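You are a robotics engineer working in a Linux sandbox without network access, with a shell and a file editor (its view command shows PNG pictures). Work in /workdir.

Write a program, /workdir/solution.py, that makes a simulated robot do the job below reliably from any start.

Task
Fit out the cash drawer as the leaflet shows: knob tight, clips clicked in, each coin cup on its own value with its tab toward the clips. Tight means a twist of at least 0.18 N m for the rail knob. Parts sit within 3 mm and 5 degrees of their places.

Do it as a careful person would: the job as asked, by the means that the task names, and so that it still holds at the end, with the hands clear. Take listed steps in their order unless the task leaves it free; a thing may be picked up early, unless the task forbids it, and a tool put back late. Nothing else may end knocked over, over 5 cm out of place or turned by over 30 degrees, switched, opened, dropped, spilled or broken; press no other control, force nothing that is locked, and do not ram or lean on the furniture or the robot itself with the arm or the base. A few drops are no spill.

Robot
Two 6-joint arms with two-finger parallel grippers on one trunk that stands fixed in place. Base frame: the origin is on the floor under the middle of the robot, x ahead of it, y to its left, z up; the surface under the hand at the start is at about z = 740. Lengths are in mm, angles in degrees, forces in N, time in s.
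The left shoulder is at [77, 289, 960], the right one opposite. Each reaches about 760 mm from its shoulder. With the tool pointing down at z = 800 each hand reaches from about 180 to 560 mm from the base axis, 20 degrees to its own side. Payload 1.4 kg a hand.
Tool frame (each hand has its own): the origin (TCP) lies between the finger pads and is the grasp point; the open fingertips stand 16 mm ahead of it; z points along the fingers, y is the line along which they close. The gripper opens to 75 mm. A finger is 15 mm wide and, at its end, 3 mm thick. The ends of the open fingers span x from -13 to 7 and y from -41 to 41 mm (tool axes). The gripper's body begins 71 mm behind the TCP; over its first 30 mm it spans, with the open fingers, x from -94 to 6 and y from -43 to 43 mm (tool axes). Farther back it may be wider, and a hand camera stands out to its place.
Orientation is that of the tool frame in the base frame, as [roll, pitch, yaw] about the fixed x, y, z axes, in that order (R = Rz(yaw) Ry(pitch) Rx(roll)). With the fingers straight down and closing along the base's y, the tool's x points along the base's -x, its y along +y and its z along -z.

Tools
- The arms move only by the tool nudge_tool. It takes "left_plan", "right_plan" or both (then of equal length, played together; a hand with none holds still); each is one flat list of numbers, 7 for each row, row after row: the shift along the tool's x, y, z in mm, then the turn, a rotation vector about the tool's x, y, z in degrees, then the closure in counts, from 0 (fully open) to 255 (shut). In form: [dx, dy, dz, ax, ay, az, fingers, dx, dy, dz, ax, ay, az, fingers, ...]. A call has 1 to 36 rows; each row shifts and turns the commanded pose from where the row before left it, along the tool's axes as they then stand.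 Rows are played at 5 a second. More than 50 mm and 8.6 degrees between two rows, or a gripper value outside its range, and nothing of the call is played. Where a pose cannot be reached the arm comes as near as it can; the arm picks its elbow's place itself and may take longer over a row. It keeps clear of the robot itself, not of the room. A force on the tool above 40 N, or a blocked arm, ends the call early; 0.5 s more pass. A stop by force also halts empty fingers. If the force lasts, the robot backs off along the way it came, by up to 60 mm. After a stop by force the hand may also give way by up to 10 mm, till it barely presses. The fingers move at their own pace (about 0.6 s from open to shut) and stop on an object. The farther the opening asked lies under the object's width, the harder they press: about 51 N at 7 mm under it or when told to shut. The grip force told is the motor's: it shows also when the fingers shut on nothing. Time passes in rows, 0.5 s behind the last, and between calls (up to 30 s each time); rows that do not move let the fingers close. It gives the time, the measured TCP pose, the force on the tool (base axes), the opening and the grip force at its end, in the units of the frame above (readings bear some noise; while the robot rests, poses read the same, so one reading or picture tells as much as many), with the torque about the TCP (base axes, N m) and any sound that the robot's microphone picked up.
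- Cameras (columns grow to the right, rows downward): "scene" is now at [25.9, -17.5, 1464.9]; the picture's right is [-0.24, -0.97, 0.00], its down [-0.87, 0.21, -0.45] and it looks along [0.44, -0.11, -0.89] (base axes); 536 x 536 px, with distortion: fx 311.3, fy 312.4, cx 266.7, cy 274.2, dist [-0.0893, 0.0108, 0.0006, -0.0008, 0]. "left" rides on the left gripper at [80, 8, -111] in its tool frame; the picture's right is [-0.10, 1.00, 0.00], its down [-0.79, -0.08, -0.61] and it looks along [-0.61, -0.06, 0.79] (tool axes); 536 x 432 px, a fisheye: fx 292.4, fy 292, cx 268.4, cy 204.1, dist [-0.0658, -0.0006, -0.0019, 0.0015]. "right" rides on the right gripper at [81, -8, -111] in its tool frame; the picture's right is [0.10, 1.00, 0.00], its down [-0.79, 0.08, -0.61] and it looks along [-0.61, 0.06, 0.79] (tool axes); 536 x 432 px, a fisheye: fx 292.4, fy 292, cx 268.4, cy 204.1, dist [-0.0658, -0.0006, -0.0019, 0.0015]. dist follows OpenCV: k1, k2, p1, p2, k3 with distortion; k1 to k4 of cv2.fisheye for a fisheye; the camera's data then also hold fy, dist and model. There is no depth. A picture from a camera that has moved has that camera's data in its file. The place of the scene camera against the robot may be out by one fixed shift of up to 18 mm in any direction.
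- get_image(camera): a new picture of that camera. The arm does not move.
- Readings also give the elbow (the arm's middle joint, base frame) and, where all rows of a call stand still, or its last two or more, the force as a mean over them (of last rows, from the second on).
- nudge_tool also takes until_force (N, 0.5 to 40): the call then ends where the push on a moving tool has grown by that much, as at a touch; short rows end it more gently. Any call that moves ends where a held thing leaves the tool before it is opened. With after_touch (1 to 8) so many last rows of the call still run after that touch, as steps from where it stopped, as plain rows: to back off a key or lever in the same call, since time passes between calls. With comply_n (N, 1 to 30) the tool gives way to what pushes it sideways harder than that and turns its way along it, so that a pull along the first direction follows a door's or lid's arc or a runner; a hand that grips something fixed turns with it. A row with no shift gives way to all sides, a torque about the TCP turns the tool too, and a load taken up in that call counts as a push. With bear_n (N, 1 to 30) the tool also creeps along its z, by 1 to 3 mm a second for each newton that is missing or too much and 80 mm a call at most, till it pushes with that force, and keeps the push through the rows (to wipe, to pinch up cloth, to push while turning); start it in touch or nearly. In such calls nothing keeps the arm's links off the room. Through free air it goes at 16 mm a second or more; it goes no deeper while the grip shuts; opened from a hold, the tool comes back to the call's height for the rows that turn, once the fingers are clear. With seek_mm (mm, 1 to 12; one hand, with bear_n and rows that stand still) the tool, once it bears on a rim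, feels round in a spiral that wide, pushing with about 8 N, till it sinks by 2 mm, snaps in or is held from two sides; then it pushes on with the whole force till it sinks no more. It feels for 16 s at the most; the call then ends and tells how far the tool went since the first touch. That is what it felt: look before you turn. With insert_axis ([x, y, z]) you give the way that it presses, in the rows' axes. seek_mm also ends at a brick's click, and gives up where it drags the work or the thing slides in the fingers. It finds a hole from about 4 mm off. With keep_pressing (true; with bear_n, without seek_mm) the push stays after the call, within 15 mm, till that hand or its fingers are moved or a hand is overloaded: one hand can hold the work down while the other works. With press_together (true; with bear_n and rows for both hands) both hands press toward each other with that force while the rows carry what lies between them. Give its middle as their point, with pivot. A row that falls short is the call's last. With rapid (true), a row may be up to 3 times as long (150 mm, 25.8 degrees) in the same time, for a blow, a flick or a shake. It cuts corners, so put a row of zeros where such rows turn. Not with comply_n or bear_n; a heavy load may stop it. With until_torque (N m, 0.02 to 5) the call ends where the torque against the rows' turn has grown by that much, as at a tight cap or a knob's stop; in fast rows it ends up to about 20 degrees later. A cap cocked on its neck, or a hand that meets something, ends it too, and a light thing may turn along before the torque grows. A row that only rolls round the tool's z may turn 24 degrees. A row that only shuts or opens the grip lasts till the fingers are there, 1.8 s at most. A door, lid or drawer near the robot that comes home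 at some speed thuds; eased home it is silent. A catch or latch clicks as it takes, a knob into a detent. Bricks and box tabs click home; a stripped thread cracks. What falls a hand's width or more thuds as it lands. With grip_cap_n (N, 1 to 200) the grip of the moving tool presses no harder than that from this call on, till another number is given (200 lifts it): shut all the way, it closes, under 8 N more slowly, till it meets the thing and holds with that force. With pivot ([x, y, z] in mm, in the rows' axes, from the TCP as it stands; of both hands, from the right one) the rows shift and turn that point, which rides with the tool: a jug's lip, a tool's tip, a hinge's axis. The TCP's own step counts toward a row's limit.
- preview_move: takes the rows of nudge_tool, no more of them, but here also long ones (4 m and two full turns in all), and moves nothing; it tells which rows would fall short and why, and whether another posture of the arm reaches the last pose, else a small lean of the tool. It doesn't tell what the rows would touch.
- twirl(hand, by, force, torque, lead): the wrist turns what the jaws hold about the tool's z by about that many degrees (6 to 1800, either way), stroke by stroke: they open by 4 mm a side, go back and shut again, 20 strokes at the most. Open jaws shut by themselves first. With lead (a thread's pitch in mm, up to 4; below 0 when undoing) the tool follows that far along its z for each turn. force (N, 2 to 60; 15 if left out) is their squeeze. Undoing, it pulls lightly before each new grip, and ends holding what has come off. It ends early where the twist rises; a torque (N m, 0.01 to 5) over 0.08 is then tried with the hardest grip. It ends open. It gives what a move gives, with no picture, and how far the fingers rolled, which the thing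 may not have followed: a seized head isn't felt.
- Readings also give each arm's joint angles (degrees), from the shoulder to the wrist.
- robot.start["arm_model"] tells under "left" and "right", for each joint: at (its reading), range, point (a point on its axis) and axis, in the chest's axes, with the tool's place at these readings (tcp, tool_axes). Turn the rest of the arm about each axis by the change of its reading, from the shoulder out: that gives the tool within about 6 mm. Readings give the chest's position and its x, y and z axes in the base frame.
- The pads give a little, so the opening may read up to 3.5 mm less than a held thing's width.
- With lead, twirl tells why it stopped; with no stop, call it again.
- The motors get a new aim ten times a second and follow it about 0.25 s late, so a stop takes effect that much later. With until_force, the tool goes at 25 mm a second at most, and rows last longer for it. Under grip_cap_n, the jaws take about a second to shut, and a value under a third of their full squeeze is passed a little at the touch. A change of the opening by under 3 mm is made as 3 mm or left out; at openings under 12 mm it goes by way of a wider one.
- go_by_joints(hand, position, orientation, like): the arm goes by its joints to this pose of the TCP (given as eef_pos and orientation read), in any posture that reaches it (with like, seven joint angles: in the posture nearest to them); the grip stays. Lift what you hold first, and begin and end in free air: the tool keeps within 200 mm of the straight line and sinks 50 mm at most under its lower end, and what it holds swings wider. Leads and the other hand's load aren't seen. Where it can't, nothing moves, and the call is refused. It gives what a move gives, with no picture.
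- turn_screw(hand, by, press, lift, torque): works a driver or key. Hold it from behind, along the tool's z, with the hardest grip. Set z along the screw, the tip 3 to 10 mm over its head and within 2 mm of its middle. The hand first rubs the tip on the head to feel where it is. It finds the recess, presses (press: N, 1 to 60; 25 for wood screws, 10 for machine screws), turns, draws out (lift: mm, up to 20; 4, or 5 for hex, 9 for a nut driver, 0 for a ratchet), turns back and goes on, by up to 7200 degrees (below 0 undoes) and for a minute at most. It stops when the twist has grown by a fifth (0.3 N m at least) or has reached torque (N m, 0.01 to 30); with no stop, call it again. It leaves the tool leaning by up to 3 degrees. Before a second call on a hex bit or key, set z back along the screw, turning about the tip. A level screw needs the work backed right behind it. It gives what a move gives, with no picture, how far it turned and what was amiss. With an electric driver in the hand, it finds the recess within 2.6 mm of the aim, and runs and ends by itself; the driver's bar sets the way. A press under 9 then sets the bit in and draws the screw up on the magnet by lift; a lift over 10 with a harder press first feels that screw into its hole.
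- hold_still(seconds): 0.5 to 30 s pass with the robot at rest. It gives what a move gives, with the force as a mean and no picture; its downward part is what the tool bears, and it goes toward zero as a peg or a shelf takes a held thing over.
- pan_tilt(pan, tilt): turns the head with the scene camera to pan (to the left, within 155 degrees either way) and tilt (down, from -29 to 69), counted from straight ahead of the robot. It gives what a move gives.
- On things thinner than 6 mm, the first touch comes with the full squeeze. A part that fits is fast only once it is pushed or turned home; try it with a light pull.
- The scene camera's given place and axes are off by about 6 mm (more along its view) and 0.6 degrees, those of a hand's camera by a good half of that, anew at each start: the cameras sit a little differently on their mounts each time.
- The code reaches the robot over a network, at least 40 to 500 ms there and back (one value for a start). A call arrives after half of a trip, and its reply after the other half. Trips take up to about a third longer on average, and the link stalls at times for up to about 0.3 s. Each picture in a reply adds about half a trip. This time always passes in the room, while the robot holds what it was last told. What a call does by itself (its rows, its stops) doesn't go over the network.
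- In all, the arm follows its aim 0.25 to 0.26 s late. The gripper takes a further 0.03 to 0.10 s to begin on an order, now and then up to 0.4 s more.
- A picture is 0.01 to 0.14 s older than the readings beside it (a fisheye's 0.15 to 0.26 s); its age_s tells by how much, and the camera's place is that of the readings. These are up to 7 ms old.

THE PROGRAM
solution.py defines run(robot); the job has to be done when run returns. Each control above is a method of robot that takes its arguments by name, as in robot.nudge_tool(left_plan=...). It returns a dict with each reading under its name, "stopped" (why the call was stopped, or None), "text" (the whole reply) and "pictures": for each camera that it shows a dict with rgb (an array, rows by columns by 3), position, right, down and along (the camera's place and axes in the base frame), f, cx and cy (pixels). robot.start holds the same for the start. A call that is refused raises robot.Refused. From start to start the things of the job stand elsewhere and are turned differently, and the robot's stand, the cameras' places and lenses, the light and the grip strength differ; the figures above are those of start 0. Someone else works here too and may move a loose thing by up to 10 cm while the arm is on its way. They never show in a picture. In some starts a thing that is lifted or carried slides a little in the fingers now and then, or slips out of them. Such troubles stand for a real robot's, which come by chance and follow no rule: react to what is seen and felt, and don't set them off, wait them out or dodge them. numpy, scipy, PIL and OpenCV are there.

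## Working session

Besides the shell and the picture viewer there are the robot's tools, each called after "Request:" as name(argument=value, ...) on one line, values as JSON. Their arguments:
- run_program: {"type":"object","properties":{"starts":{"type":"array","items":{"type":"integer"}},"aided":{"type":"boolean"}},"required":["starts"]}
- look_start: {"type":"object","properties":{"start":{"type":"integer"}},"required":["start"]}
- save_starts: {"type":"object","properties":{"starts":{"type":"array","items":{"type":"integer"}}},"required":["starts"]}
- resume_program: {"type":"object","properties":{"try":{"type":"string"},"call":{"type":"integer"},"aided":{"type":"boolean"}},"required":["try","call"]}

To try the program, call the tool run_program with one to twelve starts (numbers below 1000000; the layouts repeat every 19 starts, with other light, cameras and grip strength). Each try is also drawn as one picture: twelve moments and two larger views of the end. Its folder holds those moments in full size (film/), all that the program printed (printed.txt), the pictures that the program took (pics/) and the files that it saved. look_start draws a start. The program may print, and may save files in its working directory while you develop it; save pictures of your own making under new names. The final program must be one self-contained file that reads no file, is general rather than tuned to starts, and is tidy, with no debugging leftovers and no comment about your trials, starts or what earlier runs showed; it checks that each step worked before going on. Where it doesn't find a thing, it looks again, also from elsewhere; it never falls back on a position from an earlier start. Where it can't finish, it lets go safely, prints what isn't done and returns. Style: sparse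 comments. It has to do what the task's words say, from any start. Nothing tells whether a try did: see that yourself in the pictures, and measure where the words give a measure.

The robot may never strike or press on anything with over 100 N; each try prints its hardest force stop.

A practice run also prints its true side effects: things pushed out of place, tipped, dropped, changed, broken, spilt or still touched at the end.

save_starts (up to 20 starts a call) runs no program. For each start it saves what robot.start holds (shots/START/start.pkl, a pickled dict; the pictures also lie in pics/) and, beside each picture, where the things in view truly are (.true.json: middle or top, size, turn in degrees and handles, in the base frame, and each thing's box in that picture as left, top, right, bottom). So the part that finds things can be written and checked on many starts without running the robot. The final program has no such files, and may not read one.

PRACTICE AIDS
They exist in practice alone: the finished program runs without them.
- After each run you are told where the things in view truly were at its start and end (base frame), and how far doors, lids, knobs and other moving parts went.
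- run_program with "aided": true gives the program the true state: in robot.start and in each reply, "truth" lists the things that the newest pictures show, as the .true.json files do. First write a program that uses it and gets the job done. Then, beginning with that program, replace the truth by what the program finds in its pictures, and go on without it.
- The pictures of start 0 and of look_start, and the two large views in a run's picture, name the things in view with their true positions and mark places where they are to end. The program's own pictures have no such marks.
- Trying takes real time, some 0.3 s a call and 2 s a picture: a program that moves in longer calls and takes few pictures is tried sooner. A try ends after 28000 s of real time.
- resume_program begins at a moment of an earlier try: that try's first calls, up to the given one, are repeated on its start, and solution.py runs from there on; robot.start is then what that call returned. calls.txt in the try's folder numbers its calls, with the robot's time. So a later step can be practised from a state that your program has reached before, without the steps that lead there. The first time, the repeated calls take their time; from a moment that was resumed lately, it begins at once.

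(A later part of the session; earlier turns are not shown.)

View /workdir/runs/025_start3/film.png

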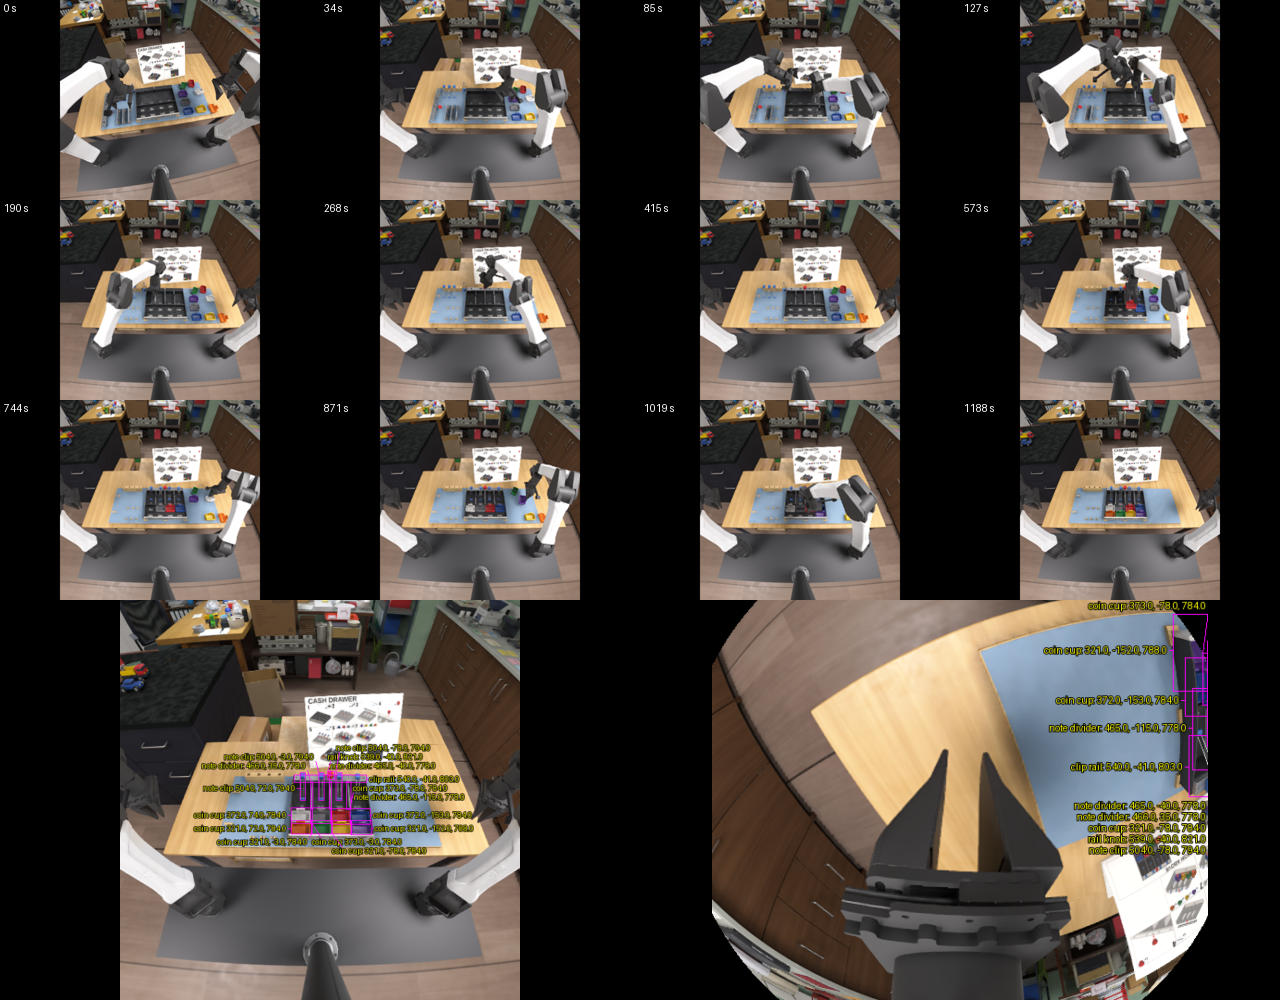

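```bash
cd /workdir; grep -E "PLAN|TROUBLE|=====|SOUND|STOP|SLID|stroke|knob <|sits|passed|closed" runs/025_start3/log.txt | cut -c1-260
```

```text
21 #15 detect knob <1.06 sup0.91 n60 col0.98 bl0.12 sh1.00 [-36.4 355.9  -0.1] r[-0.  -0.   0.6]>
55 #27 PLAN divider <right c0.65 tilt30 tip[ 1.5  0.  16.9] y[-0.  1. -0.] gap20> -> <right c0.44 tilt30 tip[ 1.5  0.  16.9] y[0. 1. 0.] gap20> goal[ 39.6 -75.    4.3] r[0. 0. 0.]
70 #32 closed 2.9 3.9
95 #48 STOP right stopped in row 3 (right hand): the force on the tool passed its limit at 54 N (the readings are from after the stop); the commanded pose is now the measured one
95 #48 TROUBLE divider stopped in row 3 (right hand): the force on the tool passed its limit at 54 N (the readings are from after the stop); the commanded pose is now the measured one
95 #48 PLAN divider None
110 #55 PLAN divider <right c0.66 tilt0 tip[25.  -0.  16.5] y[0. 1. 0.] gap20> -> <right c0.08 tilt0 tip[25.   0.  16.5] y[0. 1. 0.] gap20> goal[ 39.6 -75.    4.3] r[0. 0. 0.]
118 #60 closed 3.2 3.9
141 #78 sits divider <1.09 sup0.96 n132 col0.97 bl0.12 sh0.92 [ 39.4 -75.1   4.2] r[ 0.  -0.  -0.3]> <1.09 sup0.96 n132 col0.97 bl0.12 sh0.92 [ 39.6 -75.1   4. ] r[-0.1 -0.3 -0.3]> 0.2000078890985275 0.27882890915545555
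141 #78 PLAN divider <left c0.27 tilt22 tip[ 1.1  0.  16.7] y[ 0.  1. -0.] gap20> -> <left c0.35 tilt22 tip[ 1.1  0.  16.7] y[0. 1. 0.] gap20> goal[39.6  0.   4.3] r[0. 0. 0.]
149 #81 track knob <0.94 sup0.77 n65 col0.96 bl0.12 sh1.00 [-37.1 356.8  -0. ] r[ 0.  -0.1  0.9]>
152 #84 closed 2.9 3.9
174 #99 sits divider <1.08 sup0.94 n113 col0.96 bl0.10 sh0.86 [39.9 -0.2  4.3] r[ 0.1  0.  -0.2]> <1.07 sup0.94 n113 col0.95 bl0.11 sh0.85 [40.2  0.   4.1] r[ 0.5 -0.1 -0.2]> 0.38025572001287883 0.25095629597839525
174 #99 PLAN divider <left c0.07 tilt8 tip[ 0.4 -0.  16.5] y[-0.  1.  0.] gap20> -> <left c0.15 tilt8 tip[ 0.4  0.  16.5] y[0. 1. 0.] gap20> goal[39.6 75.   4.3] r[0. 0. 0.]
183 #102 track knob <1.04 sup0.84 n59 col0.99 bl0.08 sh1.00 [-36.9 356.1  -0.1] r[-0.1 -0.2  0.7]>
186 #105 closed 3.2 3.9
209 #122 sits divider <0.97 sup0.84 n133 col0.94 bl0.14 sh0.94 [39.9 74.6  4.3] r[ 0.1  0.3 -0.6]> <0.97 sup0.84 n132 col0.94 bl0.15 sh0.95 [39.6 74.7  4.6] r[ 0.1  0.6 -0.6]> 0.5445347322383602 0.6890701405562416
209 #122 ===== fit_dividers True
209 #122 PLAN rail <left c1.53 tilt45 tip[0. 0. 5.] y[0. 1. 0.] gap44> -> <left c1.35 tilt45 tip[0. 0. 5.] y[0. 1. 0.] gap44> goal[114.5   0.   43.3] r[  0.   0. -90.]
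218 #126 track knob <1.08 sup0.92 n104 col0.99 bl0.10 sh1.00 [-37.2 356.2  -0. ] r[-0.  0.  2.]>
222 #129 closed 27.5 27.8
236 #140 sits rail <0.93 sup0.88 n177 col0.96 bl0.16 sh0.37 [114.  -1.  44.] r[ -0.1  -0.3 -90.3]> <0.93 sup0.88 n177 col0.96 bl0.16 sh0.37 [114.   -0.9  44.1] r[  0.2  -0.7 -90.3]> 1.304732604362129 0.4174200589448609
236 #140 ===== fit_rail True
236 #140 PLAN knob <left c0.37 tilt30 tip[ 3.   0.  14.3] y[ 0.  1. -0.] gap42> -> <left c0.36 tilt30 tip[ 3.  -0.  14.3] y[0. 1. 0.] gap42> goal[114.5   0.   53.3] r[  0.   0. -45.]
240 #142 track knob <1.08 sup0.92 n88 col0.99 bl0.09 sh1.00 [-37.1 356.3  -0.1] r[-0.   0.   2.7]>
245 #146 closed 24.6 26.0
255 #155 sits knob <0.97 sup0.78 n83 col0.97 bl0.11 sh1.00 [113.7  -0.5  60.2] r[  0.2   0.1 -45. ]> <0.97 sup0.79 n83 col0.97 bl0.11 sh1.00 [113.4  -0.1  60.5] r[  0.5   0.2 -45.2]> 1.0221495158650604 0.20370657437577086
265 #158 knob <0.92 sup0.72 n91 col0.98 bl0.12 sh1.00 [115.3  -0.1  60.6] r[-0.   0.2 -0. ]>
272 #161 stroke 1 17 h 6.9 most 0.00 0.09 23.0
280 #164 stroke 2 17 h 6.5 most 0.00 0.07 23.0
289 #167 stroke 3 17 h 6.1 most 0.00 0.08 23.0
297 #170 stroke 4 17 h 5.7 most 0.00 0.11 23.0
300 #172 knob <0.85 sup0.65 n105 col0.94 bl0.11 sh1.00 [116.9  -0.   60.7] r[0.1 0.1 0. ]>
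306 #174 stroke 5 17 h 7.1 most 0.00 0.07 23.0
314 #177 stroke 6 17 h 6.7 most 0.00 0.08 23.0
322 #180 stroke 7 17 h 6.3 most 0.00 0.07 23.0
331 #183 stroke 8 17 h 5.9 most 0.00 0.11 23.0
334 #185 knob <0.86 sup0.66 n103 col0.97 bl0.13 sh1.00 [114.4  -0.6  56. ] r[0.2 0.2 0. ]>
340 #187 stroke 9 17 h 2.3 most 0.00 0.07 23.0
348 #190 stroke 10 17 h 1.9 most 0.00 0.05 23.0
357 #193 stroke 11 17 h 1.5 most 0.00 0.07 23.0
365 #196 stroke 12 17 h 1.1 most 0.00 0.09 23.0
368 #198 knob <0.85 sup0.65 n103 col0.97 bl0.15 sh1.00 [114.5  -0.4  54.5] r[0.1 0.2 0. ]>
374 #200 stroke 13 17 h 0.8 most 0.00 0.12 23.0
382 #203 stroke 14 17 h 0.5 most 0.00 0.07 23.0
390 #206 stroke 15 17 h 0.5 most 0.00 0.06 23.0
399 #209 stroke 16 17 h 0.5 most 0.00 0.33 23.0
402 #211 knob <0.82 sup0.61 n103 col0.98 bl0.15 sh1.00 [114.8  -0.4  53.5] r[0.1 0.2 0. ]>
405 #213 STOP right stopped in row 3 (right hand): the torque grew by the amount asked; the commanded pose is now the measured one
406 #214 stroke 17 3 h 0.2 most 0.53 0.61 23.0
408 #216 knob <0.89 sup0.70 n95 col0.99 bl0.15 sh1.00 [113.6  -0.5  53. ] r[ 0.2  0.1 -0. ]>
410 #217 ===== fit_knob True
410 #217 PLAN clip <left c1.75 tilt30 tip[-79.4   1.6 -40.6] y[ 0.5 -0.  -0.9] gap26> -> <right c0.86 tilt30 tip[3.  0.  3.8] y[0. 1. 0.] gap33> PASS goal[ 114.5 -112.5   53.3] r[0. 0. 0.]
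425 #224 closed 9.0 9.9
434 #227 passed <0.79 sup0.74 n231 col0.66 bl0.20 sh0.76 [-134.1   62.3  208.4] r[-12.5 -40.6 129.8]> change [-0.3  0.7  2.6] [ 1.5 -2.7  1.2]
437 #230 passed <0.70 sup0.75 n274 col0.45 bl0.17 sh0.68 [-134.1   65.9  205.3] r[-17.4 -43.5 125.1]> change [ 2.3 -0.4 -4.1] [-4.2  3.5 -2.5]
440 #233 closed 17.3 16.9
456 #244 SOUND heard: snap
460 #248 sits clip <1.00 sup0.80 n215 col0.92 bl0.10 sh0.66 [ 114.  -112.9   54.5] r[ 0.  -0.8 -0.2]> <0.99 sup0.81 n213 col0.89 bl0.10 sh0.67 [ 113.1 -113.    55.4] r[ 0.  -1.8 -0.2]> 0.7945378862816341 0.8684504071582245
460 #248 PLAN clip <left c1.27 tilt40 tip[ 0.6 -0.   8.2] y[-0.  1.  0.] gap33> -> <left c1.46 tilt38 tip[0.6 0.  8.2] y[0. 1. 0.] gap26> goal[114.5 -37.5  53.3] r[0. 0. 0.]
471 #254 closed 17.0 16.9
484 #265 SOUND heard: snap
486 #268 sits clip <1.00 sup0.84 n207 col0.87 bl0.11 sh0.63 [114.1 -37.9  53.9] r[ 0.2 -0.5  0.1]> <1.00 sup0.85 n205 col0.87 bl0.11 sh0.63 [113.5 -37.8  54.4] r[ 0.3 -1.2  0.3]> 0.6399600542731515 0.5555280903817535
486 #268 PLAN clip <left c0.85 tilt32 tip[ 1.8 -0.   6. ] y[0. 1. 0.] gap33> -> <left c0.96 tilt30 tip[1.8 0.  6. ] y[0. 1. 0.] gap26> goal[114.5  37.5  53.3] r[0. 0. 0.]
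493 #273 closed 17.3 16.9
512 #288 SOUND heard: snap
516 #292 sits clip <1.03 sup0.87 n226 col0.88 bl0.09 sh0.64 [114.2  36.9  54.5] r[ 0.2 -0.8  0. ]> <1.03 sup0.87 n227 col0.88 bl0.09 sh0.67 [113.7  37.   55. ] r[ 0.4 -1.3  0.2]> 0.9232495220470817 0.790390079899677
516 #292 PLAN clip <left c0.64 tilt25 tip[ 1.3 -0.   5.8] y[0. 1. 0.] gap33> -> <left c0.45 tilt22 tip[1.3 0.  5.8] y[0. 1. 0.] gap33> goal[114.5 112.5  53.3] r[0. 0. 0.]
522 #297 closed 17.0 16.9
530 #304 SOUND heard: snap
534 #308 sits clip <1.03 sup0.85 n227 col0.90 bl0.08 sh0.68 [114.1 111.   54.4] r[ 0.  -0.5 -0.4]> <1.02 sup0.86 n225 col0.88 bl0.09 sh0.69 [113.2 110.9  55.3] r[-0.2 -0.8 -0.6]> 1.4892547598570838 0.6658874731160036
534 #308 ===== fit_clips False
534 #308 PLAN blue cup <right c0.25 tilt1 tip[21.4 -0.  35. ] y[-1.  0.  0.] gap20> -> <right c0.55 tilt0 tip[21.4 -0.  35. ] y[-1.  0.  0.] gap20> goal[ -52.3 -112.5    4.3] r[0. 0. 0.]
547 #314 closed 3.2 3.5
560 #328 sits blue cup <0.90 sup0.80 n238 col0.88 bl0.16 sh0.88 [ -53.3 -112.9    4.1] r[-0.2 -0.1 -0.2]> <0.90 sup0.81 n236 col0.88 bl0.16 sh0.88 [ -53.2 -113.     4.2] r[-0.3 -0.1 -0.2]> 1.0638020099979846 0.3139339596776925
560 #328 PLAN red cup <right c0.77 tilt0 tip[21.4 -0.  35. ] y[-0.  1. -0.] gap48> -> <right c0.47 tilt0 tip[21.4  0.  35. ] y[0. 1. 0.] gap48> goal[-52.3 -37.5   4.3] r[0. 0. 0.]
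569 #333 closed 31.0 31.6
584 #346 sits red cup <0.50 sup0.43 n367 col0.67 bl0.20 sh1.00 [-53.  -37.5   7.3] r[ 0.7  0.8 -1.9]> <0.95 sup0.79 n383 col0.98 bl0.15 sh1.00 [-60.2 -37.4   9.4] r[ 0.2 11.3 -2.4]> 5.4359468512146405 11.541513324933419
584 #346 PLAN red cup <right c0.72 tilt11 tip[21.4 -0.  39. ] y[-1. -0. -0.] gap20> -> <right c0.16 tilt0 tip[21.4 -0.  39. ] y[-1.  0.  0.] gap20> goal[-52.3 -37.5   4.3] r[0. 0. 0.]
593 #351 closed 3.2 3.5
605 #364 sits red cup <0.60 sup0.52 n262 col0.76 bl0.22 sh0.95 [-54.5 -36.7   4.6] r[ 0.3  1.3 -0.4]> <0.89 sup0.80 n298 col0.99 bl0.24 sh0.95 [-57.7 -38.    8.9] r[-0.2 11.1 -0.1]> 4.146844693853393 11.083796034696455
605 #364 PLAN red cup <left c0.68 tilt13 tip[-21.6  15.2  16.1] y[ 1.  0. -0.] gap18> -> <left c0.12 tilt8 tip[-21.6  15.2  16.1] y[1. 0. 0.] gap18> goal[-52.3 -37.5   4.3] r[0. 0. 0.]
621 #370 closed 2.2 2.5
640 #388 sits red cup <0.72 sup0.57 n338 col0.91 bl0.21 sh0.93 [-53.7 -36.    6.4] r[-0.9  1.   0.5]> <0.86 sup0.72 n341 col0.99 bl0.20 sh0.92 [-53.9 -39.    8.6] r[-6.   1.   0.2]> 4.441520451821118 6.115829221813103
640 #388 PLAN red cup <right c0.20 tilt6 tip[21.4 -0.  35. ] y[-1. -0. -0.] gap20> -> <right c0.52 tilt0 tip[21.4 -0.  35. ] y[-1.  0.  0.] gap20> goal[-52.3 -37.5   4.3] r[0. 0. 0.]
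658 #394 closed 3.2 3.5
672 #409 sits red cup <0.92 sup0.80 n264 col0.98 bl0.19 sh0.96 [-53.1 -37.3   4.2] r[-0.1  0.1  0.2]> <0.92 sup0.80 n264 col0.98 bl0.19 sh0.96 [-53.1 -37.3   4.2] r[-0.1  0.1  0.3]> 0.7547704708573393 0.25044374263319036
672 #409 PLAN grey cup <right c0.26 tilt0 tip[21.4 -0.  35. ] y[-1. -0.  0.] gap20> -> <right c0.50 tilt0 tip[21.4 -0.  35. ] y[-1.  0.  0.] gap20> goal[-52.3  37.5   4.3] r[0. 0. 0.]
680 #414 closed 3.5 3.5
683 #416 SLID <0.79 sup0.70 n296 col0.87 bl0.20 sh0.88 [-53.3  34.8  55.6] r[-0.7 -1.  -0.3]> change [ 1.1 -1.7 -3. ] [ 0.1 -1.2 -0.2]
721 #446 sits grey cup <0.85 sup0.81 n264 col0.84 bl0.20 sh0.96 [-52.7  37.    4.3] r[-0.1 -0.1 -0. ]> <0.85 sup0.81 n266 col0.84 bl0.20 sh0.96 [-52.7  36.9   4.3] r[-0.1 -0.2 -0. ]> 0.6792092277060456 0.1579233229232849
721 #446 PLAN white cup <right c0.22 tilt8 tip[21.4  1.  35.1] y[-1.  0. -0.] gap20> -> <right c0.60 tilt7 tip[21.4  1.  35.1] y[-1.  0.  0.] gap20> goal[-52.3 112.5   4.3] r[0. 0. 0.]
727 #448 TROUBLE white cup it is not in sight
732 #450 PLAN white cup <right c0.70 tilt0 tip[-21.6  -0.   16. ] y[-1.  0.  0.] gap18> -> <right c0.11 tilt0 tip[-21.6  -0.   16. ] y[-1.  0.  0.] gap18> goal[-52.3 112.5   4.3] r[0. 0. 0.]
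744 #455 closed 2.2 2.5
751 #458 SLID <0.76 sup0.77 n354 col0.69 bl0.20 sh0.89 [-55.5 108.5  58.7] r[ 0.8 -0.2  0.2]> change [ 0.3 -0.5 -5.6] [ 1.  -0.2 -0.1]
767 #473 sits white cup <0.81 sup0.78 n317 col0.81 bl0.22 sh0.97 [-53.6 113.7   4.5] r[-0.7  0.2  0.3]> <0.81 sup0.78 n316 col0.81 bl0.22 sh0.97 [-53.6 113.5   4.7] r[-1.   0.2  0.3]> 1.901088729012184 0.7438494904506653
767 #473 PLAN purple cup <right c0.26 tilt0 tip[21.4 -0.  35. ] y[-1.  0.  0.] gap20> -> <right c0.18 tilt0 tip[21.4 -0.  35. ] y[-1.  0.  0.] gap20> goal[-103.4 -112.5    4.3] r[0. 0. 0.]
776 #479 closed 3.2 3.5
821 #513 TROUBLE purple cup it does not go in
821 #513 PLAN purple cup <right c0.00 tilt1 tip[21.4  1.4 33.8] y[-1.  0.  0.] gap19> -> <right c0.27 tilt0 tip[21.4  1.4 33.8] y[-1.  0.  0.] gap19> goal[-103.4 -112.5    4.3] r[0. 0. 0.]
822 #515 SLID <0.91 sup0.74 n292 col0.99 bl0.15 sh0.85 [-101.1 -105.    63.8] r[ 6.5 -0.7  0.8]> change [ 0.4  5.1 -0.1] [ 6.3 -0.4  0.4]
865 #547 TROUBLE purple cup it does not go in
865 #547 PLAN purple cup <right c0.00 tilt5 tip[21.2 -0.1 34.1] y[-1.  0.  0.] gap19> -> <right c0.02 tilt6 tip[21.2 -0.1 34.1] y[-1.  0.  0.] gap19> STOP[   9. -298.    0.] r[  -0.   -0. -100.]
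871 #549 SLID <0.66 sup0.62 n240 col0.97 bl0.38 sh0.82 [  16.6 -299.8   27.2] r[  4.8  -6.5 -99.7]> change [0.4 5.4 0. ] [ 6.6 -0.4 -0.4]
877 #556 PLAN purple cup <right c0.01 tilt1 tip[21.4 -0.  35. ] y[-1.  0.  0.] gap20> -> <right c0.18 tilt0 tip[21.4 -0.  35. ] y[-1.  0.  0.] gap20> goal[-103.4 -112.5    4.3] r[0. 0. 0.]
884 #561 closed 3.2 3.5
932 #598 sits purple cup <0.72 sup0.54 n232 col0.88 bl0.15 sh0.88 [-104.5 -111.3    5.5] r[-0.8  0.3  0.3]> <0.90 sup0.71 n229 col0.97 bl0.14 sh0.90 [-104.  -108.     9.1] r[ 5.7 -0.3 -0.1]> 5.097702325089859 5.676321850765796
932 #598 PLAN purple cup <right c0.18 tilt2 tip[21.4 -1.  35.1] y[-1.  0.  0.] gap20> -> <right c0.24 tilt8 tip[21.4 -1.  35.1] y[-1.  0.  0.] gap20> goal[-103.4 -112.5    4.3] r[0. 0. 0.]
941 #603 closed 3.2 3.5
987 #638 TROUBLE purple cup it does not go in
987 #638 PLAN purple cup <right c0.00 tilt7 tip[21.3 -1.2 34.2] y[-1.  0.  0.] gap19> -> <right c0.34 tilt7 tip[21.3 -1.2 34.2] y[-1.  0.  0.] gap19> goal[-103.4 -112.5    4.3] r[0. 0. 0.]
988 #640 SLID <0.95 sup0.82 n235 col0.99 bl0.18 sh0.80 [-105.1 -106.6   65. ] r[ 7.2 -0.4  0.1]> change [-0.   5.8 -0.1] [ 7.  -0.  -0.1]
1031 #672 TROUBLE purple cup it does not go in
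1031 #672 PLAN purple cup <right c0.00 tilt14 tip[21.3 -2.7 34.9] y[-1.  0.  0.] gap19> -> <right c0.09 tilt15 tip[21.3 -2.7 34.9] y[-1.  0.  0.] gap19> STOP[   9. -298.    0.] r[  -0.   -0. -100.]
1043 #681 PLAN purple cup <right c0.01 tilt0 tip[21.4  0.  35. ] y[-1. -0.  0.] gap20> -> <right c0.18 tilt0 tip[21.4 -0.  35. ] y[-1.  0.  0.] gap20> goal[-103.4 -112.5    4.3] r[0. 0. 0.]
1049 #686 closed 3.2 3.5
1076 #708 sits purple cup <0.67 sup0.50 n232 col0.83 bl0.15 sh0.88 [-103.4 -110.1    4.8] r[-0.6 -0.4  0.4]> <0.78 sup0.58 n221 col0.94 bl0.14 sh0.91 [-102.1 -106.9    9.2] r[ 6.1 -1.5 -1.4]> 5.624387995755306 6.4249038172102475
1076 #708 PLAN yellow cup <right c0.32 tilt1 tip[21.4 -0.  35. ] y[-1. -0.  0.] gap20> -> <right c0.15 tilt0 tip[21.4 -0.  35. ] y[-1.  0.  0.] gap20> goal[-103.4  -37.5    4.3] r[0. 0. 0.]
1086 #713 closed 3.2 3.5
1101 #727 sits yellow cup <0.95 sup0.82 n234 col0.91 bl0.12 sh0.86 [-103.6  -38.     4.4] r[-0.1 -0.4 -0.4]> <0.95 sup0.82 n234 col0.91 bl0.12 sh0.85 [-103.5  -38.2    4.6] r[-0.3 -0.5 -0.4]> 0.6283728089545938 0.6022521046475234
1101 #727 PLAN green cup <right c0.68 tilt0 tip[21.4 -0.  35. ] y[0. 1. 0.] gap48> -> <right c0.15 tilt0 tip[21.4  0.  35. ] y[0. 1. 0.] gap48> goal[-103.4   37.5    4.3] r[0. 0. 0.]
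1108 #732 closed 31.0 31.6
1146 #761 sits green cup <0.75 sup0.54 n272 col0.98 bl0.17 sh0.89 [-104.    36.5    5.2] r[-0.6 -0.7 -0.5]> <0.75 sup0.54 n273 col0.98 bl0.17 sh0.89 [-104.3   36.2    6.1] r[-1.3 -0.9 -0.6]> 1.4672210567267465 1.0029117212261205
1146 #761 PLAN orange cup <right c0.43 tilt26 tip[21.4 -0.  35. ] y[-1.  0.  0.] gap20> -> <right c0.11 tilt0 tip[21.4 -0.  35. ] y[-1.  0.  0.] gap20> goal[-103.4  112.5    4.3] r[0. 0. 0.]
1156 #766 closed 3.2 3.5
1182 #786 sits orange cup <0.77 sup0.70 n270 col0.83 bl0.20 sh0.93 [-104.   111.7    4.2] r[-0.4 -0.6 -0.2]> <0.76 sup0.68 n273 col0.83 bl0.20 sh0.93 [-103.8  111.4    4.5] r[-0.7 -0.8 -0.2]> 1.0697978234377676 0.7396220698277157
1182 #786 ===== fit_cups False
```

```bash
cd /workdir && awk '{n=substr($2,2)+0} n>=27 && n<=55' runs/025_start3/log.txt | cut -c1-230; echo; awk '{n=substr($2,2)+0} n>=236 && n<=268' runs/025_start3/log.txt | grep -E " go |SOUND|held" | cut -c1-200
```

```text
55 #27 look right [ -74.9 -358.6  100.9] fix [-3.   0.8  0.4  0.2  0.1 -0.1] sup 0.83 347 True
55 #27 track yellow cup <0.85 sup0.77 n293 col0.80 bl0.14 sh1.00 [-120.6 -340.8    0.4] r[-0.7  1.   0.1]>
55 #27 detect yellow cup <0.85 sup0.77 n293 col0.80 bl0.14 sh1.00 [-120.6 -340.8    0.4] r[-0.7  1.   0.1]> <0.84 sup0.77 n293 col0.80 bl0.14 sh1.00 [-120.6 -340.8    0.4] r[-0.7  1.   0.1]>
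55 #27 track grey cup <0.88 sup0.69 n281 col0.91 bl0.09 sh1.00 [ -40.3 -235.5    0.3] r[ 0.3 -0.1 -0.1]>
55 #27 detect grey cup <0.88 sup0.69 n281 col0.91 bl0.09 sh1.00 [ -40.3 -235.5    0.3] r[ 0.3 -0.1 -0.1]> <0.88 sup0.69 n281 col0.91 bl0.10 sh1.00 [ -40.3 -235.5    0.3] r[ 0.3 -0.1 -0.1]>
55 #27 track blue cup <0.88 sup0.70 n259 col0.94 bl0.13 sh1.00 [-120.4 -235.5    0.3] r[ 0.1  0.6 -0.1]>
55 #27 detect blue cup <0.88 sup0.70 n259 col0.94 bl0.13 sh1.00 [-120.4 -235.5    0.3] r[ 0.1  0.6 -0.1]> <0.88 sup0.70 n259 col0.94 bl0.13 sh1.00 [-120.4 -235.5    0.3] r[ 0.1  0.6 -0.1]>
55 #27 track orange cup <0.89 sup0.72 n314 col0.92 bl0.12 sh1.00 [-125.4 -436.2   -3.8] r[ 21.   19.3 -85.4]>
55 #27 detect orange cup <0.89 sup0.72 n314 col0.92 bl0.12 sh1.00 [-125.4 -436.2   -3.8] r[ 21.   19.3 -85.4]> <0.89 sup0.72 n314 col0.92 bl0.12 sh1.00 [-125.4 -436.2   -3.8] r[ 21.   19.3 -85.4]>
55 #27 PLAN divider <right c0.65 tilt30 tip[ 1.5  0.  16.9] y[-0.  1. -0.] gap20> -> <right c0.44 tilt30 tip[ 1.5  0.  16.9] y[0. 1. 0.] gap20> goal[ 39.6 -75.    4.3] r[0. 0. 0.]
67 #29 look right [-92.8 213.6  73.4] fix [-0.2  1.  -0.1  0.2  0.1 -0.3] sup 0.77 819 True
67 #29 track divider <0.94 sup0.81 n129 col0.85 bl0.09 sh0.99 [-84.7 215.   -0. ] r[-0.4  0.1 -0.1]>
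67 #29 track divider <0.82 sup0.77 n178 col0.76 bl0.15 sh0.97 [-85.  255.3  -0. ] r[ 0.1  0.2 -0.1]>
67 #29 track divider <0.63 sup0.79 n177 col0.41 bl0.20 sh0.96 [-84.8 295.4  -0.1] r[ 0.4  0.2 -0. ]>
67 #29 detect divider <0.63 sup0.79 n177 col0.41 bl0.20 sh0.96 [-84.8 295.4  -0.1] r[ 0.4  0.2 -0. ]>
67 #29 take 0.4939901013895918 0.22554577147823693 2
69 #30 approach 13 [ 0.6  1.5 -2.  -0.1 -0.4 -0.4]
70 #31 approach 0 [ 0.3  0.9  1.8  0.1  0.1 -0.1]
70 #32 closed 2.9 3.9
74 #34 look right [ 30.1 -73.1  89.9] fix [-1.7 -0.3 -0.6 -0.   0.2 -0. ] sup 0.81 555 True
74 #34 held <0.90 sup0.81 n102 col0.92 bl0.21 sh0.81 [ 38.4 -72.8  61.4] r[ 0.5 -0.4 -0.6]> change [ 0.1  0.1 -0.1] [ 0.4 -0.1 -0. ]
79 #36 look left [ 10.7  80.9 238. ] fix [-0.2  1.3 -1.2 -0.3  0.2 -0.1] sup 0.75 621 True
79 #36 side <0.52 sup0.71 n105 col0.12 bl0.06 sh0.87 [ 36.8 -72.9  59.3] r[ 0.2  0.1 -0.4]> change [-1.1 -0.2 -2.1] [-0.2  0.3  0. ]
79 #36 side <0.52 sup0.71 n105 col0.12 bl0.06 sh0.87 [ 36.8 -72.9  59.3] r[ 0.2  0.1 -0.4]> change [-1.1 -0.2 -2.2] [-0.2  0.3  0. ]
81 #37 go 49 [-2.8  0.   0. ] is [-3.1  1.6 50.4] F [0.7 0.  0.6] M [ 0.2  0.4 -0.1] gap 2.9
81 #38 look right [ 29.9 -73.6  84.3] fix [-0.3  0.3  0.2 -0.1  0.1  0. ] sup 0.82 564 True
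81 #38 held <0.81 sup0.71 n101 col0.92 bl0.22 sh0.81 [ 37.  -74.1  55.1] r[-0.1 -0.3 -0.5]> change [ 0.1 -0.1 -0. ] [-0.  -0.1 -0. ]
82 #39 go 42 [-2.8  0.   0. ] is [-3.2 -0.7 42.7] F [-0.7  0.5  2.1] M [-0.3  0.3 -0.5] gap 2.9
84 #40 go 33 [-2.8  0.   0. ] is [-3.4 -0.9 35.1] F [-4.9 -0.9 13.1] M [-0.6 -4.4 -0.6] gap 2.9
85 #41 go 27 [0.6 0.  0. ] is [-3.5 -2.  33.2] F [-7.8  0.1 23.3] M [-2.3  4.1 -1.1] gap 2.9
86 #42 go 27 [ 2.4  0.6 -0.6] is [-3.4 -1.9 33.2] F [-10.6  -1.4  23. ] M [-0.5  2.  -0.8] gap 2.9
88 #43 go 27 [ 4.2  1.1 -1.1] is [-3.8 -2.1 32.6] F [-12.6  -3.7  26.3] M [-1.   1.2  0.8] gap 2.9
90 #44 go 27 [ 6.   1.7 -1.6] is [-3.7 -1.1 32.9] F [-7.  -0.1 24.9] M [-2.6  6.3 -0.3] gap 2.9
91 #45 go 27 [ 7.8  1.9 -1.7] is [-3.7 -1.5 32.6] F [-9.5  0.8 26.9] M [-2.5  5.6  0.3] gap 2.9
92 #46 go 27 [ 9.6  2.1 -1.9] is [-3.6 -1.9 32. ] F [-16.7  -1.8  27.3] M [-1.4 -3.8 -0.7] gap 2.9
94 #47 go 27 [11.4  2.3 -2.2] is [-1.9 -1.2 28.7] F [-5.7  0.6 16.8] M [-1.3  7.   0.4] gap 2.9
95 #48 STOP right stopped in row 3 (right hand): the force on the tool passed its limit at 54 N (the readings are from after the stop); the commanded pose is now the measured one
95 #48 go -3 [11.4  2.3 -2.2] is [-3.2  0.5 18.1] F [-6.1 -2.1 14.5] M [-1.   4.3  0. ] gap 2.9
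95 #48 TROUBLE divider stopped in row 3 (right hand): the force on the tool passed its limit at 54 N (the readings are from after the stop); the commanded pose is now the measured one
95 #48 PLAN divider None
110 #55 look right [  82.  -169.8  102.7] fix [ 1.4 -0.1 -0.6 -0.1  0.   0.1] sup 0.83 717 True
110 #55 track divider <1.00 sup0.87 n172 col0.91 bl0.11 sh0.98 [  66.9 -193.1   -0.3] r[ 0.2  0.2 -1.2]>
110 #55 detect divider <1.00 sup0.87 n172 col0.91 bl0.11 sh0.98 [  66.9 -193.1   -0.3] r[ 0.2  0.2 -1.2]> <0.99 sup0.96 n142 col0.92 bl0.10 sh0.99 [  66.6 -192.6   -2.1] r[ 0.2  0.  -1.3]>
110 #55 PLAN divider <right c0.66 tilt0 tip[25.  -0.  16.5] y[0. 1. 0.] gap20> -> <right c0.08 tilt0 tip[25.   0.  16.5] y[0. 1. 0.] gap20> goal[ 39.6 -75.    4.3] r[0. 0. 0.]

450 #238 held <0.68 sup0.66 n306 col0.58 bl0.22 sh0.66 [ 114.2 -112.    79.4] r[ 0.3  0.4 -0. ]> change [-0.4 -0.1 -0.4] [0.2 0.1 0.1]
451 #239 go 19 [0. 0. 0.] is [-1.1 -0.  16.2] F [2.5 0.6 1. ] M [0.5 0.7 0. ] gap 17.0
451 #240 held <0.74 sup0.71 n301 col0.62 bl0.19 sh0.67 [ 112.3 -113.4   68.6] r[0.2 0.4 0. ]> change [-0.4 -0.  -0.5] [0.2 0.1 0. ]
453 #241 go 12 [0. 0. 0.] is [-0.8 -0.3 12.1] F [-5.9 -1.9  1.1] M [0.4 0.5 0. ] gap 17.0
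454 #242 go 2.3000000000000007 [0. 0. 0.] is [-0.4 -1.5  3.3] F [-0.6  1.1  1.8] M [-0.1  0.6 -0.2] gap 17.0
455 #243 go -7 [0. 0. 0.] is [-0.2 -1.8  0.1] F [-3.5 -0.6 16. ] M [-0.3  2.  -0.4] gap 17.0
456 #244 SOUND heard: snap
456 #244 go -13 [0. 0. 0.] is [-1.  -2.5 -2.2] F [-12.7  -3.6  21.4] M [ 2.6 -0.8  0. ] gap 17.0
457 #245 go 0 [0. 0. 0.] is [-0.8 -1.2  0.9] F [-9.  -3.7  3.4] M [ 2.  -3.7 -0.2] gap 17.0
474 #256 held <0.66 sup0.71 n304 col0.56 bl0.37 sh0.79 [114.5 -37.   72.2] r[ 1.   0.9 -0.5]> change [0.3 0.1 0.5] [ 0.   0.  -0.1]
476 #257 go 19 [0. 0. 0.] is [ 0.1 -1.5 14.5] F [-0.4  0.4  0.8] M [ 0.1  0.9 -0.3] gap 17.0
476 #258 held <0.67 sup0.73 n305 col0.56 bl0.36 sh0.79 [115.2 -38.2  69.4] r[ 1.   0.7 -0.4]> change [0.1 0.  0.2] [0. 0. 0.]
477 #259 go 12 [0. 0. 0.] is [-0.9  0.5  9.1] F [  9.3 -10.1  -0.8] M [ 0.4  1.2 -0.5] gap 17.0
478 #260 go 2.3000000000000007 [0. 0. 0.] is [-0.5 -0.   4.9] F [-8.   7.6 -1.2] M [-0.3  0.4 -1. ] gap 17.0
480 #261 go -7 [0. 0. 0.] is [-1.  -0.3  0.9] F [-2.8  2.   4. ] M [ 0.8  0.6 -0.5] gap 17.0
481 #262 go -13 [0. 0. 0.] is [ 0.2  0.9 -0.4] F [ 2.4 -4.9 10.7] M [0.6 0.7 0.6] gap 17.0
482 #263 go -18 [0. 0. 0.] is [ 0.3  1.  -2.1] F [-0.8 -3.1 16.6] M [1.6 1.3 0.1] gap 17.0
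483 #264 go -23 [0. 0. 0.] is [-0.   1.  -2.9] F [-4.7 -1.4 18.6] M [1.9 1.2 0.6] gap 17.0
484 #265 SOUND heard: snap
484 #265 go 0 [0. 0. 0.] is [-0.3  0.7  1. ] F [-10.9   9.   -4.8] M [ 0.3 -3.1  0.8] gap 17.0
```

```bash
cd /workdir && awk '{n=substr($2,2)+0} (n>=333 && n<=364) || (n>=479 && n<=500)' runs/025_start3/log.txt | grep -E " go |SOUND|held|look|sits" | cut -c1-200; cat dev/m0.py
```

```text
573 #335 look right [-30.8 -37.5 113.8] fix [-1.1  0.2  0.3  0.   0.1 -0.1] sup 0.82 890 True
573 #335 held <0.92 sup0.74 n421 col0.99 bl0.15 sh1.00 [-53.9 -38.4  63.2] r[-0.9 -0.  -0.5]> change [-1.2  0.1  0.2] [ 0.1  0.3 -0.1]
575 #336 go 53 [-2.  0.  0.] is [-1.2 -0.5 51.5] F [0.1 0.8 2.8] M [-0.4  0.4  0.3] gap 31.0
575 #337 look right [-30.3 -37.6 107.9] fix [-0.3  0.2  0.   0.   0.  -0.1] sup 0.84 896 True
575 #337 held <0.92 sup0.74 n422 col0.99 bl0.15 sh1.00 [-54.1 -38.4  57.6] r[-0.9 -0.  -0.5]> change [-0.4  0.   0.3] [ 0.1  0.2 -0.1]
576 #338 go 46 [-2.  0.  0.] is [-2.7 -0.5 47.4] F [0.8 0.3 1.8] M [0.1 0.1 0.2] gap 31.0
577 #339 go 36 [-2.  0.  0.] is [-0.2  0.5 34.4] F [-1.2 -0.5  1.4] M [-0.1  0.5 -0.2] gap 31.0
578 #340 go 25 [-3.3 -0.4  0. ] is [-1.4 -0.6 23.7] F [-1.2 -1.2  1.3] M [-0.3  0.2 -0.3] gap 31.0
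580 #341 go 11 [-2.9  0.1  0. ] is [-1.9 -0.1  9.2] F [0.4 0.6 1.1] M [-0.5  0.6  0.3] gap 31.0
580 #342 go 3 [-1.6  0.1  0. ] is [-2.3  1.1  4.7] F [ 0.5 -0.5  7.3] M [ 0.5  1.9 -0.2] gap 31.0
581 #343 go -3 [ 0.  -0.7  0. ] is [ 1.7  1.3 -0.4] F [-2.6 -0.9  7.6] M [-2.5  3.   0. ] gap 31.0
584 #346 look right [-27.4 -36.6  90.8] fix [-0.3  0.3  0.7  0.   0.   0.1] sup 0.79 900 True
584 #346 sits red cup <0.50 sup0.43 n367 col0.67 bl0.20 sh1.00 [-53.  -37.5   7.3] r[ 0.7  0.8 -1.9]> <0.95 sup0.79 n383 col0.98 bl0.15 sh1.00 [-60.2 -37.4   9.4] r[ 0.2 11.3 -2.4]> 5.4359468512146405
588 #348 look right [-20.6 -38.  100. ] fix [-2.   0.4 -0.3 -0.2  0.1  0.1] sup 0.83 571 True
594 #353 look right [-31.7 -35.9 117.8] fix [ 0.7  0.1  0.6 -0.2 -0.3 -0.1] sup 0.86 492 True
594 #353 held <0.89 sup0.73 n297 col0.99 bl0.17 sh0.88 [-54.4 -36.6  64.3] r[-0.8  0.5 -0.1]> change [-0.2  0.5  0.3] [ 0.1  0.3 -0.1]
596 #354 go 53 [-2.  0.  0.] is [ 0.2  0.8 53.2] F [2.5 3.6 0.6] M [ 0.   0.4 -0.2] gap 3.2
596 #355 look right [-31.2 -35.6 111. ] fix [ 0.1 -0.3 -0.1 -0.2 -0.2 -0.1] sup 0.84 493 True
596 #355 held <0.87 sup0.70 n297 col0.98 bl0.17 sh0.88 [-52.9 -35.8  57.8] r[-0.6  0.2 -0.2]> change [-0.   0.1  0.1] [-0.1  0.1 -0. ]
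597 #356 go 46 [-2.  0.  0.] is [-2.5  0.  45. ] F [ 2.8  3.9 -1.2] M [-0.1  0.2  0. ] gap 3.2
598 #357 go 36 [-2.  0.  0.] is [-2.4 -0.7 36.1] F [0.8 0.2 0. ] M [-0.3  0.4  0.2] gap 3.2
599 #358 go 25 [-1.7  0.5  0. ] is [-1.1  1.3 25.3] F [-0.8 -0.6  1.6] M [-0.2  0.9 -0.1] gap 3.2
600 #359 go 11 [-1.7 -0.5  0. ] is [-2.2  0.6 11.1] F [0.7 0.8 1.9] M [0.3 0.7 0.3] gap 3.2
601 #360 go 3 [-0.1 -0.9  0. ] is [-1.  -0.6  5.6] F [-1.2 -1.7  7.4] M [ 0.1  3.6 -0.5] gap 3.2
602 #361 go -3 [ 0.5 -0.5  0. ] is [ 2.  -0.5  1.5] F [ 1.5  1.6 11.9] M [-1.   5.4 -0.7] gap 4.2
605 #364 look right [-31.6 -38.6  92.8] fix [ 0.   0.2  0.3 -0.1 -0.1 -0.1] sup 0.86 554 True
605 #364 sits red cup <0.60 sup0.52 n262 col0.76 bl0.22 sh0.95 [-54.5 -36.7   4.6] r[ 0.3  1.3 -0.4]> <0.89 sup0.80 n298 col0.99 bl0.24 sh0.95 [-57.7 -38.    8.9] r[-0.2 11.1 -0.1]> 4.146844693853393 
779 #481 look right [ -81.1 -110.7  115.2] fix [ 0.5  0.5  0.2 -0.1 -0.1 -0.1] sup 0.81 323 True
779 #481 held <0.89 sup0.72 n305 col0.99 bl0.16 sh0.88 [-102.4 -112.3   65.4] r[ 0.2 -0.5  0.7]> change [ 0.1 -0.4 -0.1] [-0.1 -0.   0. ]
780 #482 go 53 [1.  1.5 0. ] is [ 1.8  0.7 54.5] F [-0.2 -0.6  1.6] M [-0.3  0.3  0.7] gap 3.2
780 #483 look right [ -81.4 -110.4  108.8] fix [-0.1  0.4  0.1 -0.1 -0.1  0. ] sup 0.81 325 True
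780 #483 held <0.88 sup0.70 n306 col0.99 bl0.17 sh0.88 [-102.3 -112.1   59.1] r[ 0.3 -0.5  0.8]> change [-0.  -0.1  0. ] [-0.  0.  0.]
782 #484 go 46 [1.  1.5 0. ] is [ 1.6  1.1 45.2] F [-4.4 -2.8 -0.4] M [-0.6 -0.8  0.5] gap 3.2
782 #485 go 36 [1.  1.5 0. ] is [ 0.3  2.8 36.6] F [1.5 0.6 0.1] M [-0.2  0.3  0.7] gap 3.2
784 #486 go 25 [1.5 0.6 0. ] is [ 1.6  2.1 26.3] F [-0.3  0.   1.2] M [0.  0.6 0.1] gap 3.2
784 #487 go 11 [ 0.7 -0.3  0. ] is [ 0.9  1.8 11.6] F [2.  0.9 0. ] M [-0.2  0.6  0. ] gap 3.2
786 #488 go 3 [ 0.  -1.6  0. ] is [0.2 0.2 6.3] F [ 1.3  0.2 11.2] M [ 3.1  2.4 -0.7] gap 3.2
787 #489 go 1.2710132834841348 [ 0.  -1.6  0. ] is [ 0.8 -1.2  4.4] F [-0.6  0.8 11.4] M [ 2.8  2.3 -0.1] gap 3.2
788 #490 go 1.2710132834841348 [-0.5 -0.6  0. ] is [ 0.6 -0.4  4.6] F [1.4 0.4 9. ] M [3.  1.8 0. ] gap 3.2
790 #491 go 1.2710132834841348 [-1.3 -0.2  0. ] is [-0.  -0.6  4.5] F [ 0.8  0.3 10. ] M [3.  1.8 0.2] gap 3.2
791 #492 go 1.2710132834841348 [-1.6  0.8  0. ] is [0.2 1.1 4.5] F [-0.6 -2.1 11. ] M [2.9 2.8 0.4] gap 3.2
793 #493 go 1.2710132834841348 [-2.8  0.1  0. ] is [0.2 1.8 4.2] F [ 0.1  0.7 11.5] M [2.7 3.2 0.1] gap 3.2
794 #494 go 1.2710132834841348 [-3.7 -1.1  0. ] is [0.4 0.7 4.3] F [ 0.2 -0.5  8.8] M [ 1.8  2.8 -0.2] gap 3.2
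796 #495 go 1.2710132834841348 [-4.9 -1.8  0. ] is [-0.1  0.6  4.7] F [1.8 1.8 6.6] M [ 1.4  2.5 -0.5] gap 3.2
797 #496 go 1.2710132834841348 [-6.  -2.6  0. ] is [-0.3  0.5  4.9] F [2.3 1.4 5.4] M [ 1.9  2.8 -0.6] gap 3.2
798 #497 go 1.2710132834841348 [-6.8 -3.7  0. ] is [-0.4 -0.2  5. ] F [0.1 0.6 6.1] M [ 1.8  2.5 -0.4] gap 3.2
800 #498 go 1.2710132834841348 [-8.1 -3.9  0. ] is [-0.7 -0.   4.6] F [1.4 0.5 7.3] M [ 2.1  2.7 -0.2] gap 3.2
801 #499 go 1.2710132834841348 [-8.8 -5.3  0. ] is [-0.6 -0.7  3.8] F [ 1.7 -0.2  8.6] M [ 2.4  2.3 -0.7] gap 3.2
803 #500 go 1.2710132834841348 [-4.9 -4.   0. ] is [ 0.6 -1.7  4.2] F [-2.4 -2.2  6.8] M [ 1.5  3.  -0.5] gap 3.2


# The station's frame lies on the mat under the drawer, with x toward the clips and y to the left.
TABLE, FLOOR, LEDGE, RAIL_TOP, RAIL_X, STUD_TOP = -14.0, 4.3, 43.3, 53.3, 114.5, 63.1
MAT = (-162.5, 162.5, -427.5, 427.5)
COLUMNS = (112.5, 37.5, -37.5, -112.5)
HOLDER_SOCKETS = (212, 256, 300, 344)
CUP_ROWS = ((-52.3, ("white", "grey", "red", "blue")), (-103.4, ("orange", "green", "yellow", "purple")))


def circle(x, y, z, r):
    return [(x + r * math.cos(a), y + r * math.sin(a), z) for a in np.arange(12) * math.pi / 6]


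def square(x, y, z, r):
    return [(x - r, y - r, z), (x + r, y - r, z), (x + r, y + r, z), (x - r, y + r, z)]


def make_board():
    m = Model().box(-230, 480, -720, 720, -40, TABLE, "table", False)
    m.box(*MAT, -1, 0, "mat").box(*MAT, TABLE, -1, "wood", False)
    for s in (1, -1):
        m.box(-10.7, 10.7, s * 154.6, s * 162.6, 0, 7.3, "wood")
        for x, out in ((-136.3, -1), (132.7, 1)):
            m.box(x, x + 8 * out, s * 132.8, s * 162.6, 0, 7.3, "wood")
            m.box(x, x - 21.8 * out, s * 154.6, s * 162.6, 0, 7.3, "wood")
        m.box(s * 70, s * 80, 382, 418, 0, 8, "wood")
        for y in (215, 255, 295):
            for x in (-129.7, -39.5):
                m.box(x - 5.7, x + 5.7, y + s * 2.5, y + s * 8.8, 0, 10.5, "wood")
    m.box(-144.3, -136.3, -10.7, 10.7, 0, 7.3, "wood").box(123.5, 147.5, 196, 360, 0, 47, "wood")
    for y in HOLDER_SOCKETS:
        m.outline(square(135.5, y, 47, 5.9), Z, "hole")
    return m.done()


def make_drawer():
    m = Model().box(-128, 131.9, -153.8, 153.8, 0, FLOOR, "drawer").box(-135.5, -128, -153.4, 153.4, 0, 45.1, "front")
    m.box(-27.7, -25.1, -150.1, 150.1, FLOOR, 37.3, "drawer").box(104.2, 131.9, -150.1, 150.1, FLOOR, LEDGE, "drawer")
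    m.box(-78.9, -76.9, -150.1, 150.1, FLOOR, 11.1, "drawer")
    for s in (1, -1):
        m.box(-128, 131.9, s * 150.1, s * 153.8, FLOOR, LEDGE, "drawer")
        for y0, y1 in ((2.7, 72.3), (77.7, 150.1)):
            m.box(-25.1, -19, s * y0, s * y1, FLOOR, 37.3, "drawer").box(98.2, 104.2, s * y0, s * y1, FLOOR, LEDGE, "drawer")
        m.rod((RAIL_X, s * 141, LEDGE), (RAIL_X, s * 141, 51.8), 2.3, "steel")
    for y in (-75, 0, 75):
        m.box(-128, -27.7, y - 1, y + 1, FLOOR, 11.1, "drawer")
    m.rod((RAIL_X, 0, LEDGE), (RAIL_X, 0, STUD_TOP), 3, "steel")
    for row, x in zip(LABELS, (0.3, -52.2, -103.3)):
        for text, y in zip(row, COLUMNS):
            write(m, text, x, y, FLOOR, {3: 15.4, 4: 13.1}.get(len(text), 18.45), "print")
    return m.done()


def make_rail():
    m = Model().box(-149.6, 149.6, -13.9, 13.9, 0, 10, "steel")
    for x in COLUMNS:
        m.outline(square(x, 0, 10, 5.2), Z, "hole").outline(square(x, 0, 0, 5.2)[::-1], -Z, "hole")
    for x in (-140.9, 0, 140.9):
        m.outline(circle(x, 0, 10, 3.4), Z, "hole").outline(circle(x, 0, 0, 3.4)[::-1], -Z, "hole")
    return m.done()


def make_knob():
    m = Model().rod((0, 0, 0), (0, 0, 12.3), 7.8, "knob", 16).rod((0, 0, 12.3), (0, 0, 25.8), 13, "knob", 20)
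    return m.outline(circle(0, 0, 25.8, 3), Z, "hole").outline(circle(0, 0, 0, 3)[::-1], -Z, "hole").done()


def make_clip():
    m = Model().box(-10.6, 10.6, -8.45, 8.45, 0.6, 17.4, "clip").box(-4.85, 4.85, -4.85, 4.85, -8, 0.6, "clip")
    for y in (6, -6):
        m.rod((-10.6, y, 10.3), (-26.1, y, 10.3), 0.95, "steel", 8).rod((-26.1, y, 10.3), (-78.3, y, -40), 0.95, "steel", 8)
    return m.rod((-78.3, -10.4, -40), (-78.3, 10.4, -40), 4.95, "clip").done()


def make_cup(paint):
    def ring(inset, r, z):
        return [(sx * (23.05 - inset - r) + r * math.cos(a), sy * (35.2 - inset - r) + r * math.sin(a), z)
                for k, (sx, sy) in enumerate(((1, 1), (-1, 1), (-1, -1), (1, -1)))
                for a in np.radians(90 * k + np.array([0, 45, 90]))]

    m = Model().loft(ring(3.5, 1.4, 0), ring(3.3, 1.4, 4), paint)
    lower, upper = (ring(1, 3, 0), ring(3.5, 1.4, 0)), (ring(0, 3, 29.5), ring(2.5, 1.4, 29.5))
    for k in range(12):
        m.loft(*([outer[k - 1], outer[k], inner[k], inner[k - 1]] for outer, inner in (lower, upper)), paint)
    return m.box(19.6, 23.15, -15.8, 15.8, 29.5, 51.5, paint).done()


def make_leaflet():
    foot = np.array([(0, -210, 0), (0, 210, 0), (3, 210, 0), (3, -210, 0)], float)
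    return Model().loft(foot, foot + (142, 0, 266), "paper").done(10)


FINGER = ((16, -6.5, 5.05, 3.9), (-14, -28.5, 7.55, 7.4), (-52.5, -47.5, 10.75, 19.9), (-62, -58, 11.55, 22))


@functools.cache
def make_hand(gap):
    m = Model()
    for s in (1, -1):
        cuts = [[(x, s * (gap / 2 + y), z) for x, y in ((x0, 0.9), (x1, 0.9), (x1, t), (x0, t))] for z, x0, x1, t in FINGER]
        for lower, upper in zip(cuts, cuts[1:]):
            m.loft(lower, upper, "hand")
    m.box(-94, 14, -gap / 2 - 26, gap / 2 + 26, -80, -57, "hand", False).box(-94, 8, -54, 54, -105, -70, "hand", False)
    return m.box(-80, -8, -36, 36, -230, -100, "hand", False).done()


def make_finger(side):
    m = Model()
    cuts = [[(x, side * y, z) for x, y in ((x0, 0), (x1, 0), (x1, t), (x0, t))] for z, x0, x1, t in FINGER]
    for lower, upper in zip(cuts, cuts[1:]):
        m.loft(lower, upper, "hand")
    return m.done()


def make_palm():
    """Body, camera and wrist, with some room to spare."""
    m = Model().box(-96, 11, -46, 46, -102, -66, "hand").box(-10, 85, -17, 17, -134, -116, "hand")
    m.rod((88, -21, -121), (88, 21, -121), 18, "hand", 8).rod((-44, 0, -100), (-44, 0, -150), 36, "hand", 8)
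    return m.rod((-44, 0, -150), (-44, 0, -215), 60, "hand", 8).done(8)


FINGERS, PALM = (make_finger(1), make_finger(-1)), make_palm()


def hand_at(W, gap):
    return [(FINGERS[0], shifted(W, W[:3, 1] * gap / 2)), (FINGERS[1], shifted(W, -W[:3, 1] * gap / 2)), (PALM, W)]


BOARD, DRAWER, LEAFLET = make_board(), make_drawer(), make_leaflet()
HERE = np.eye(4)
```

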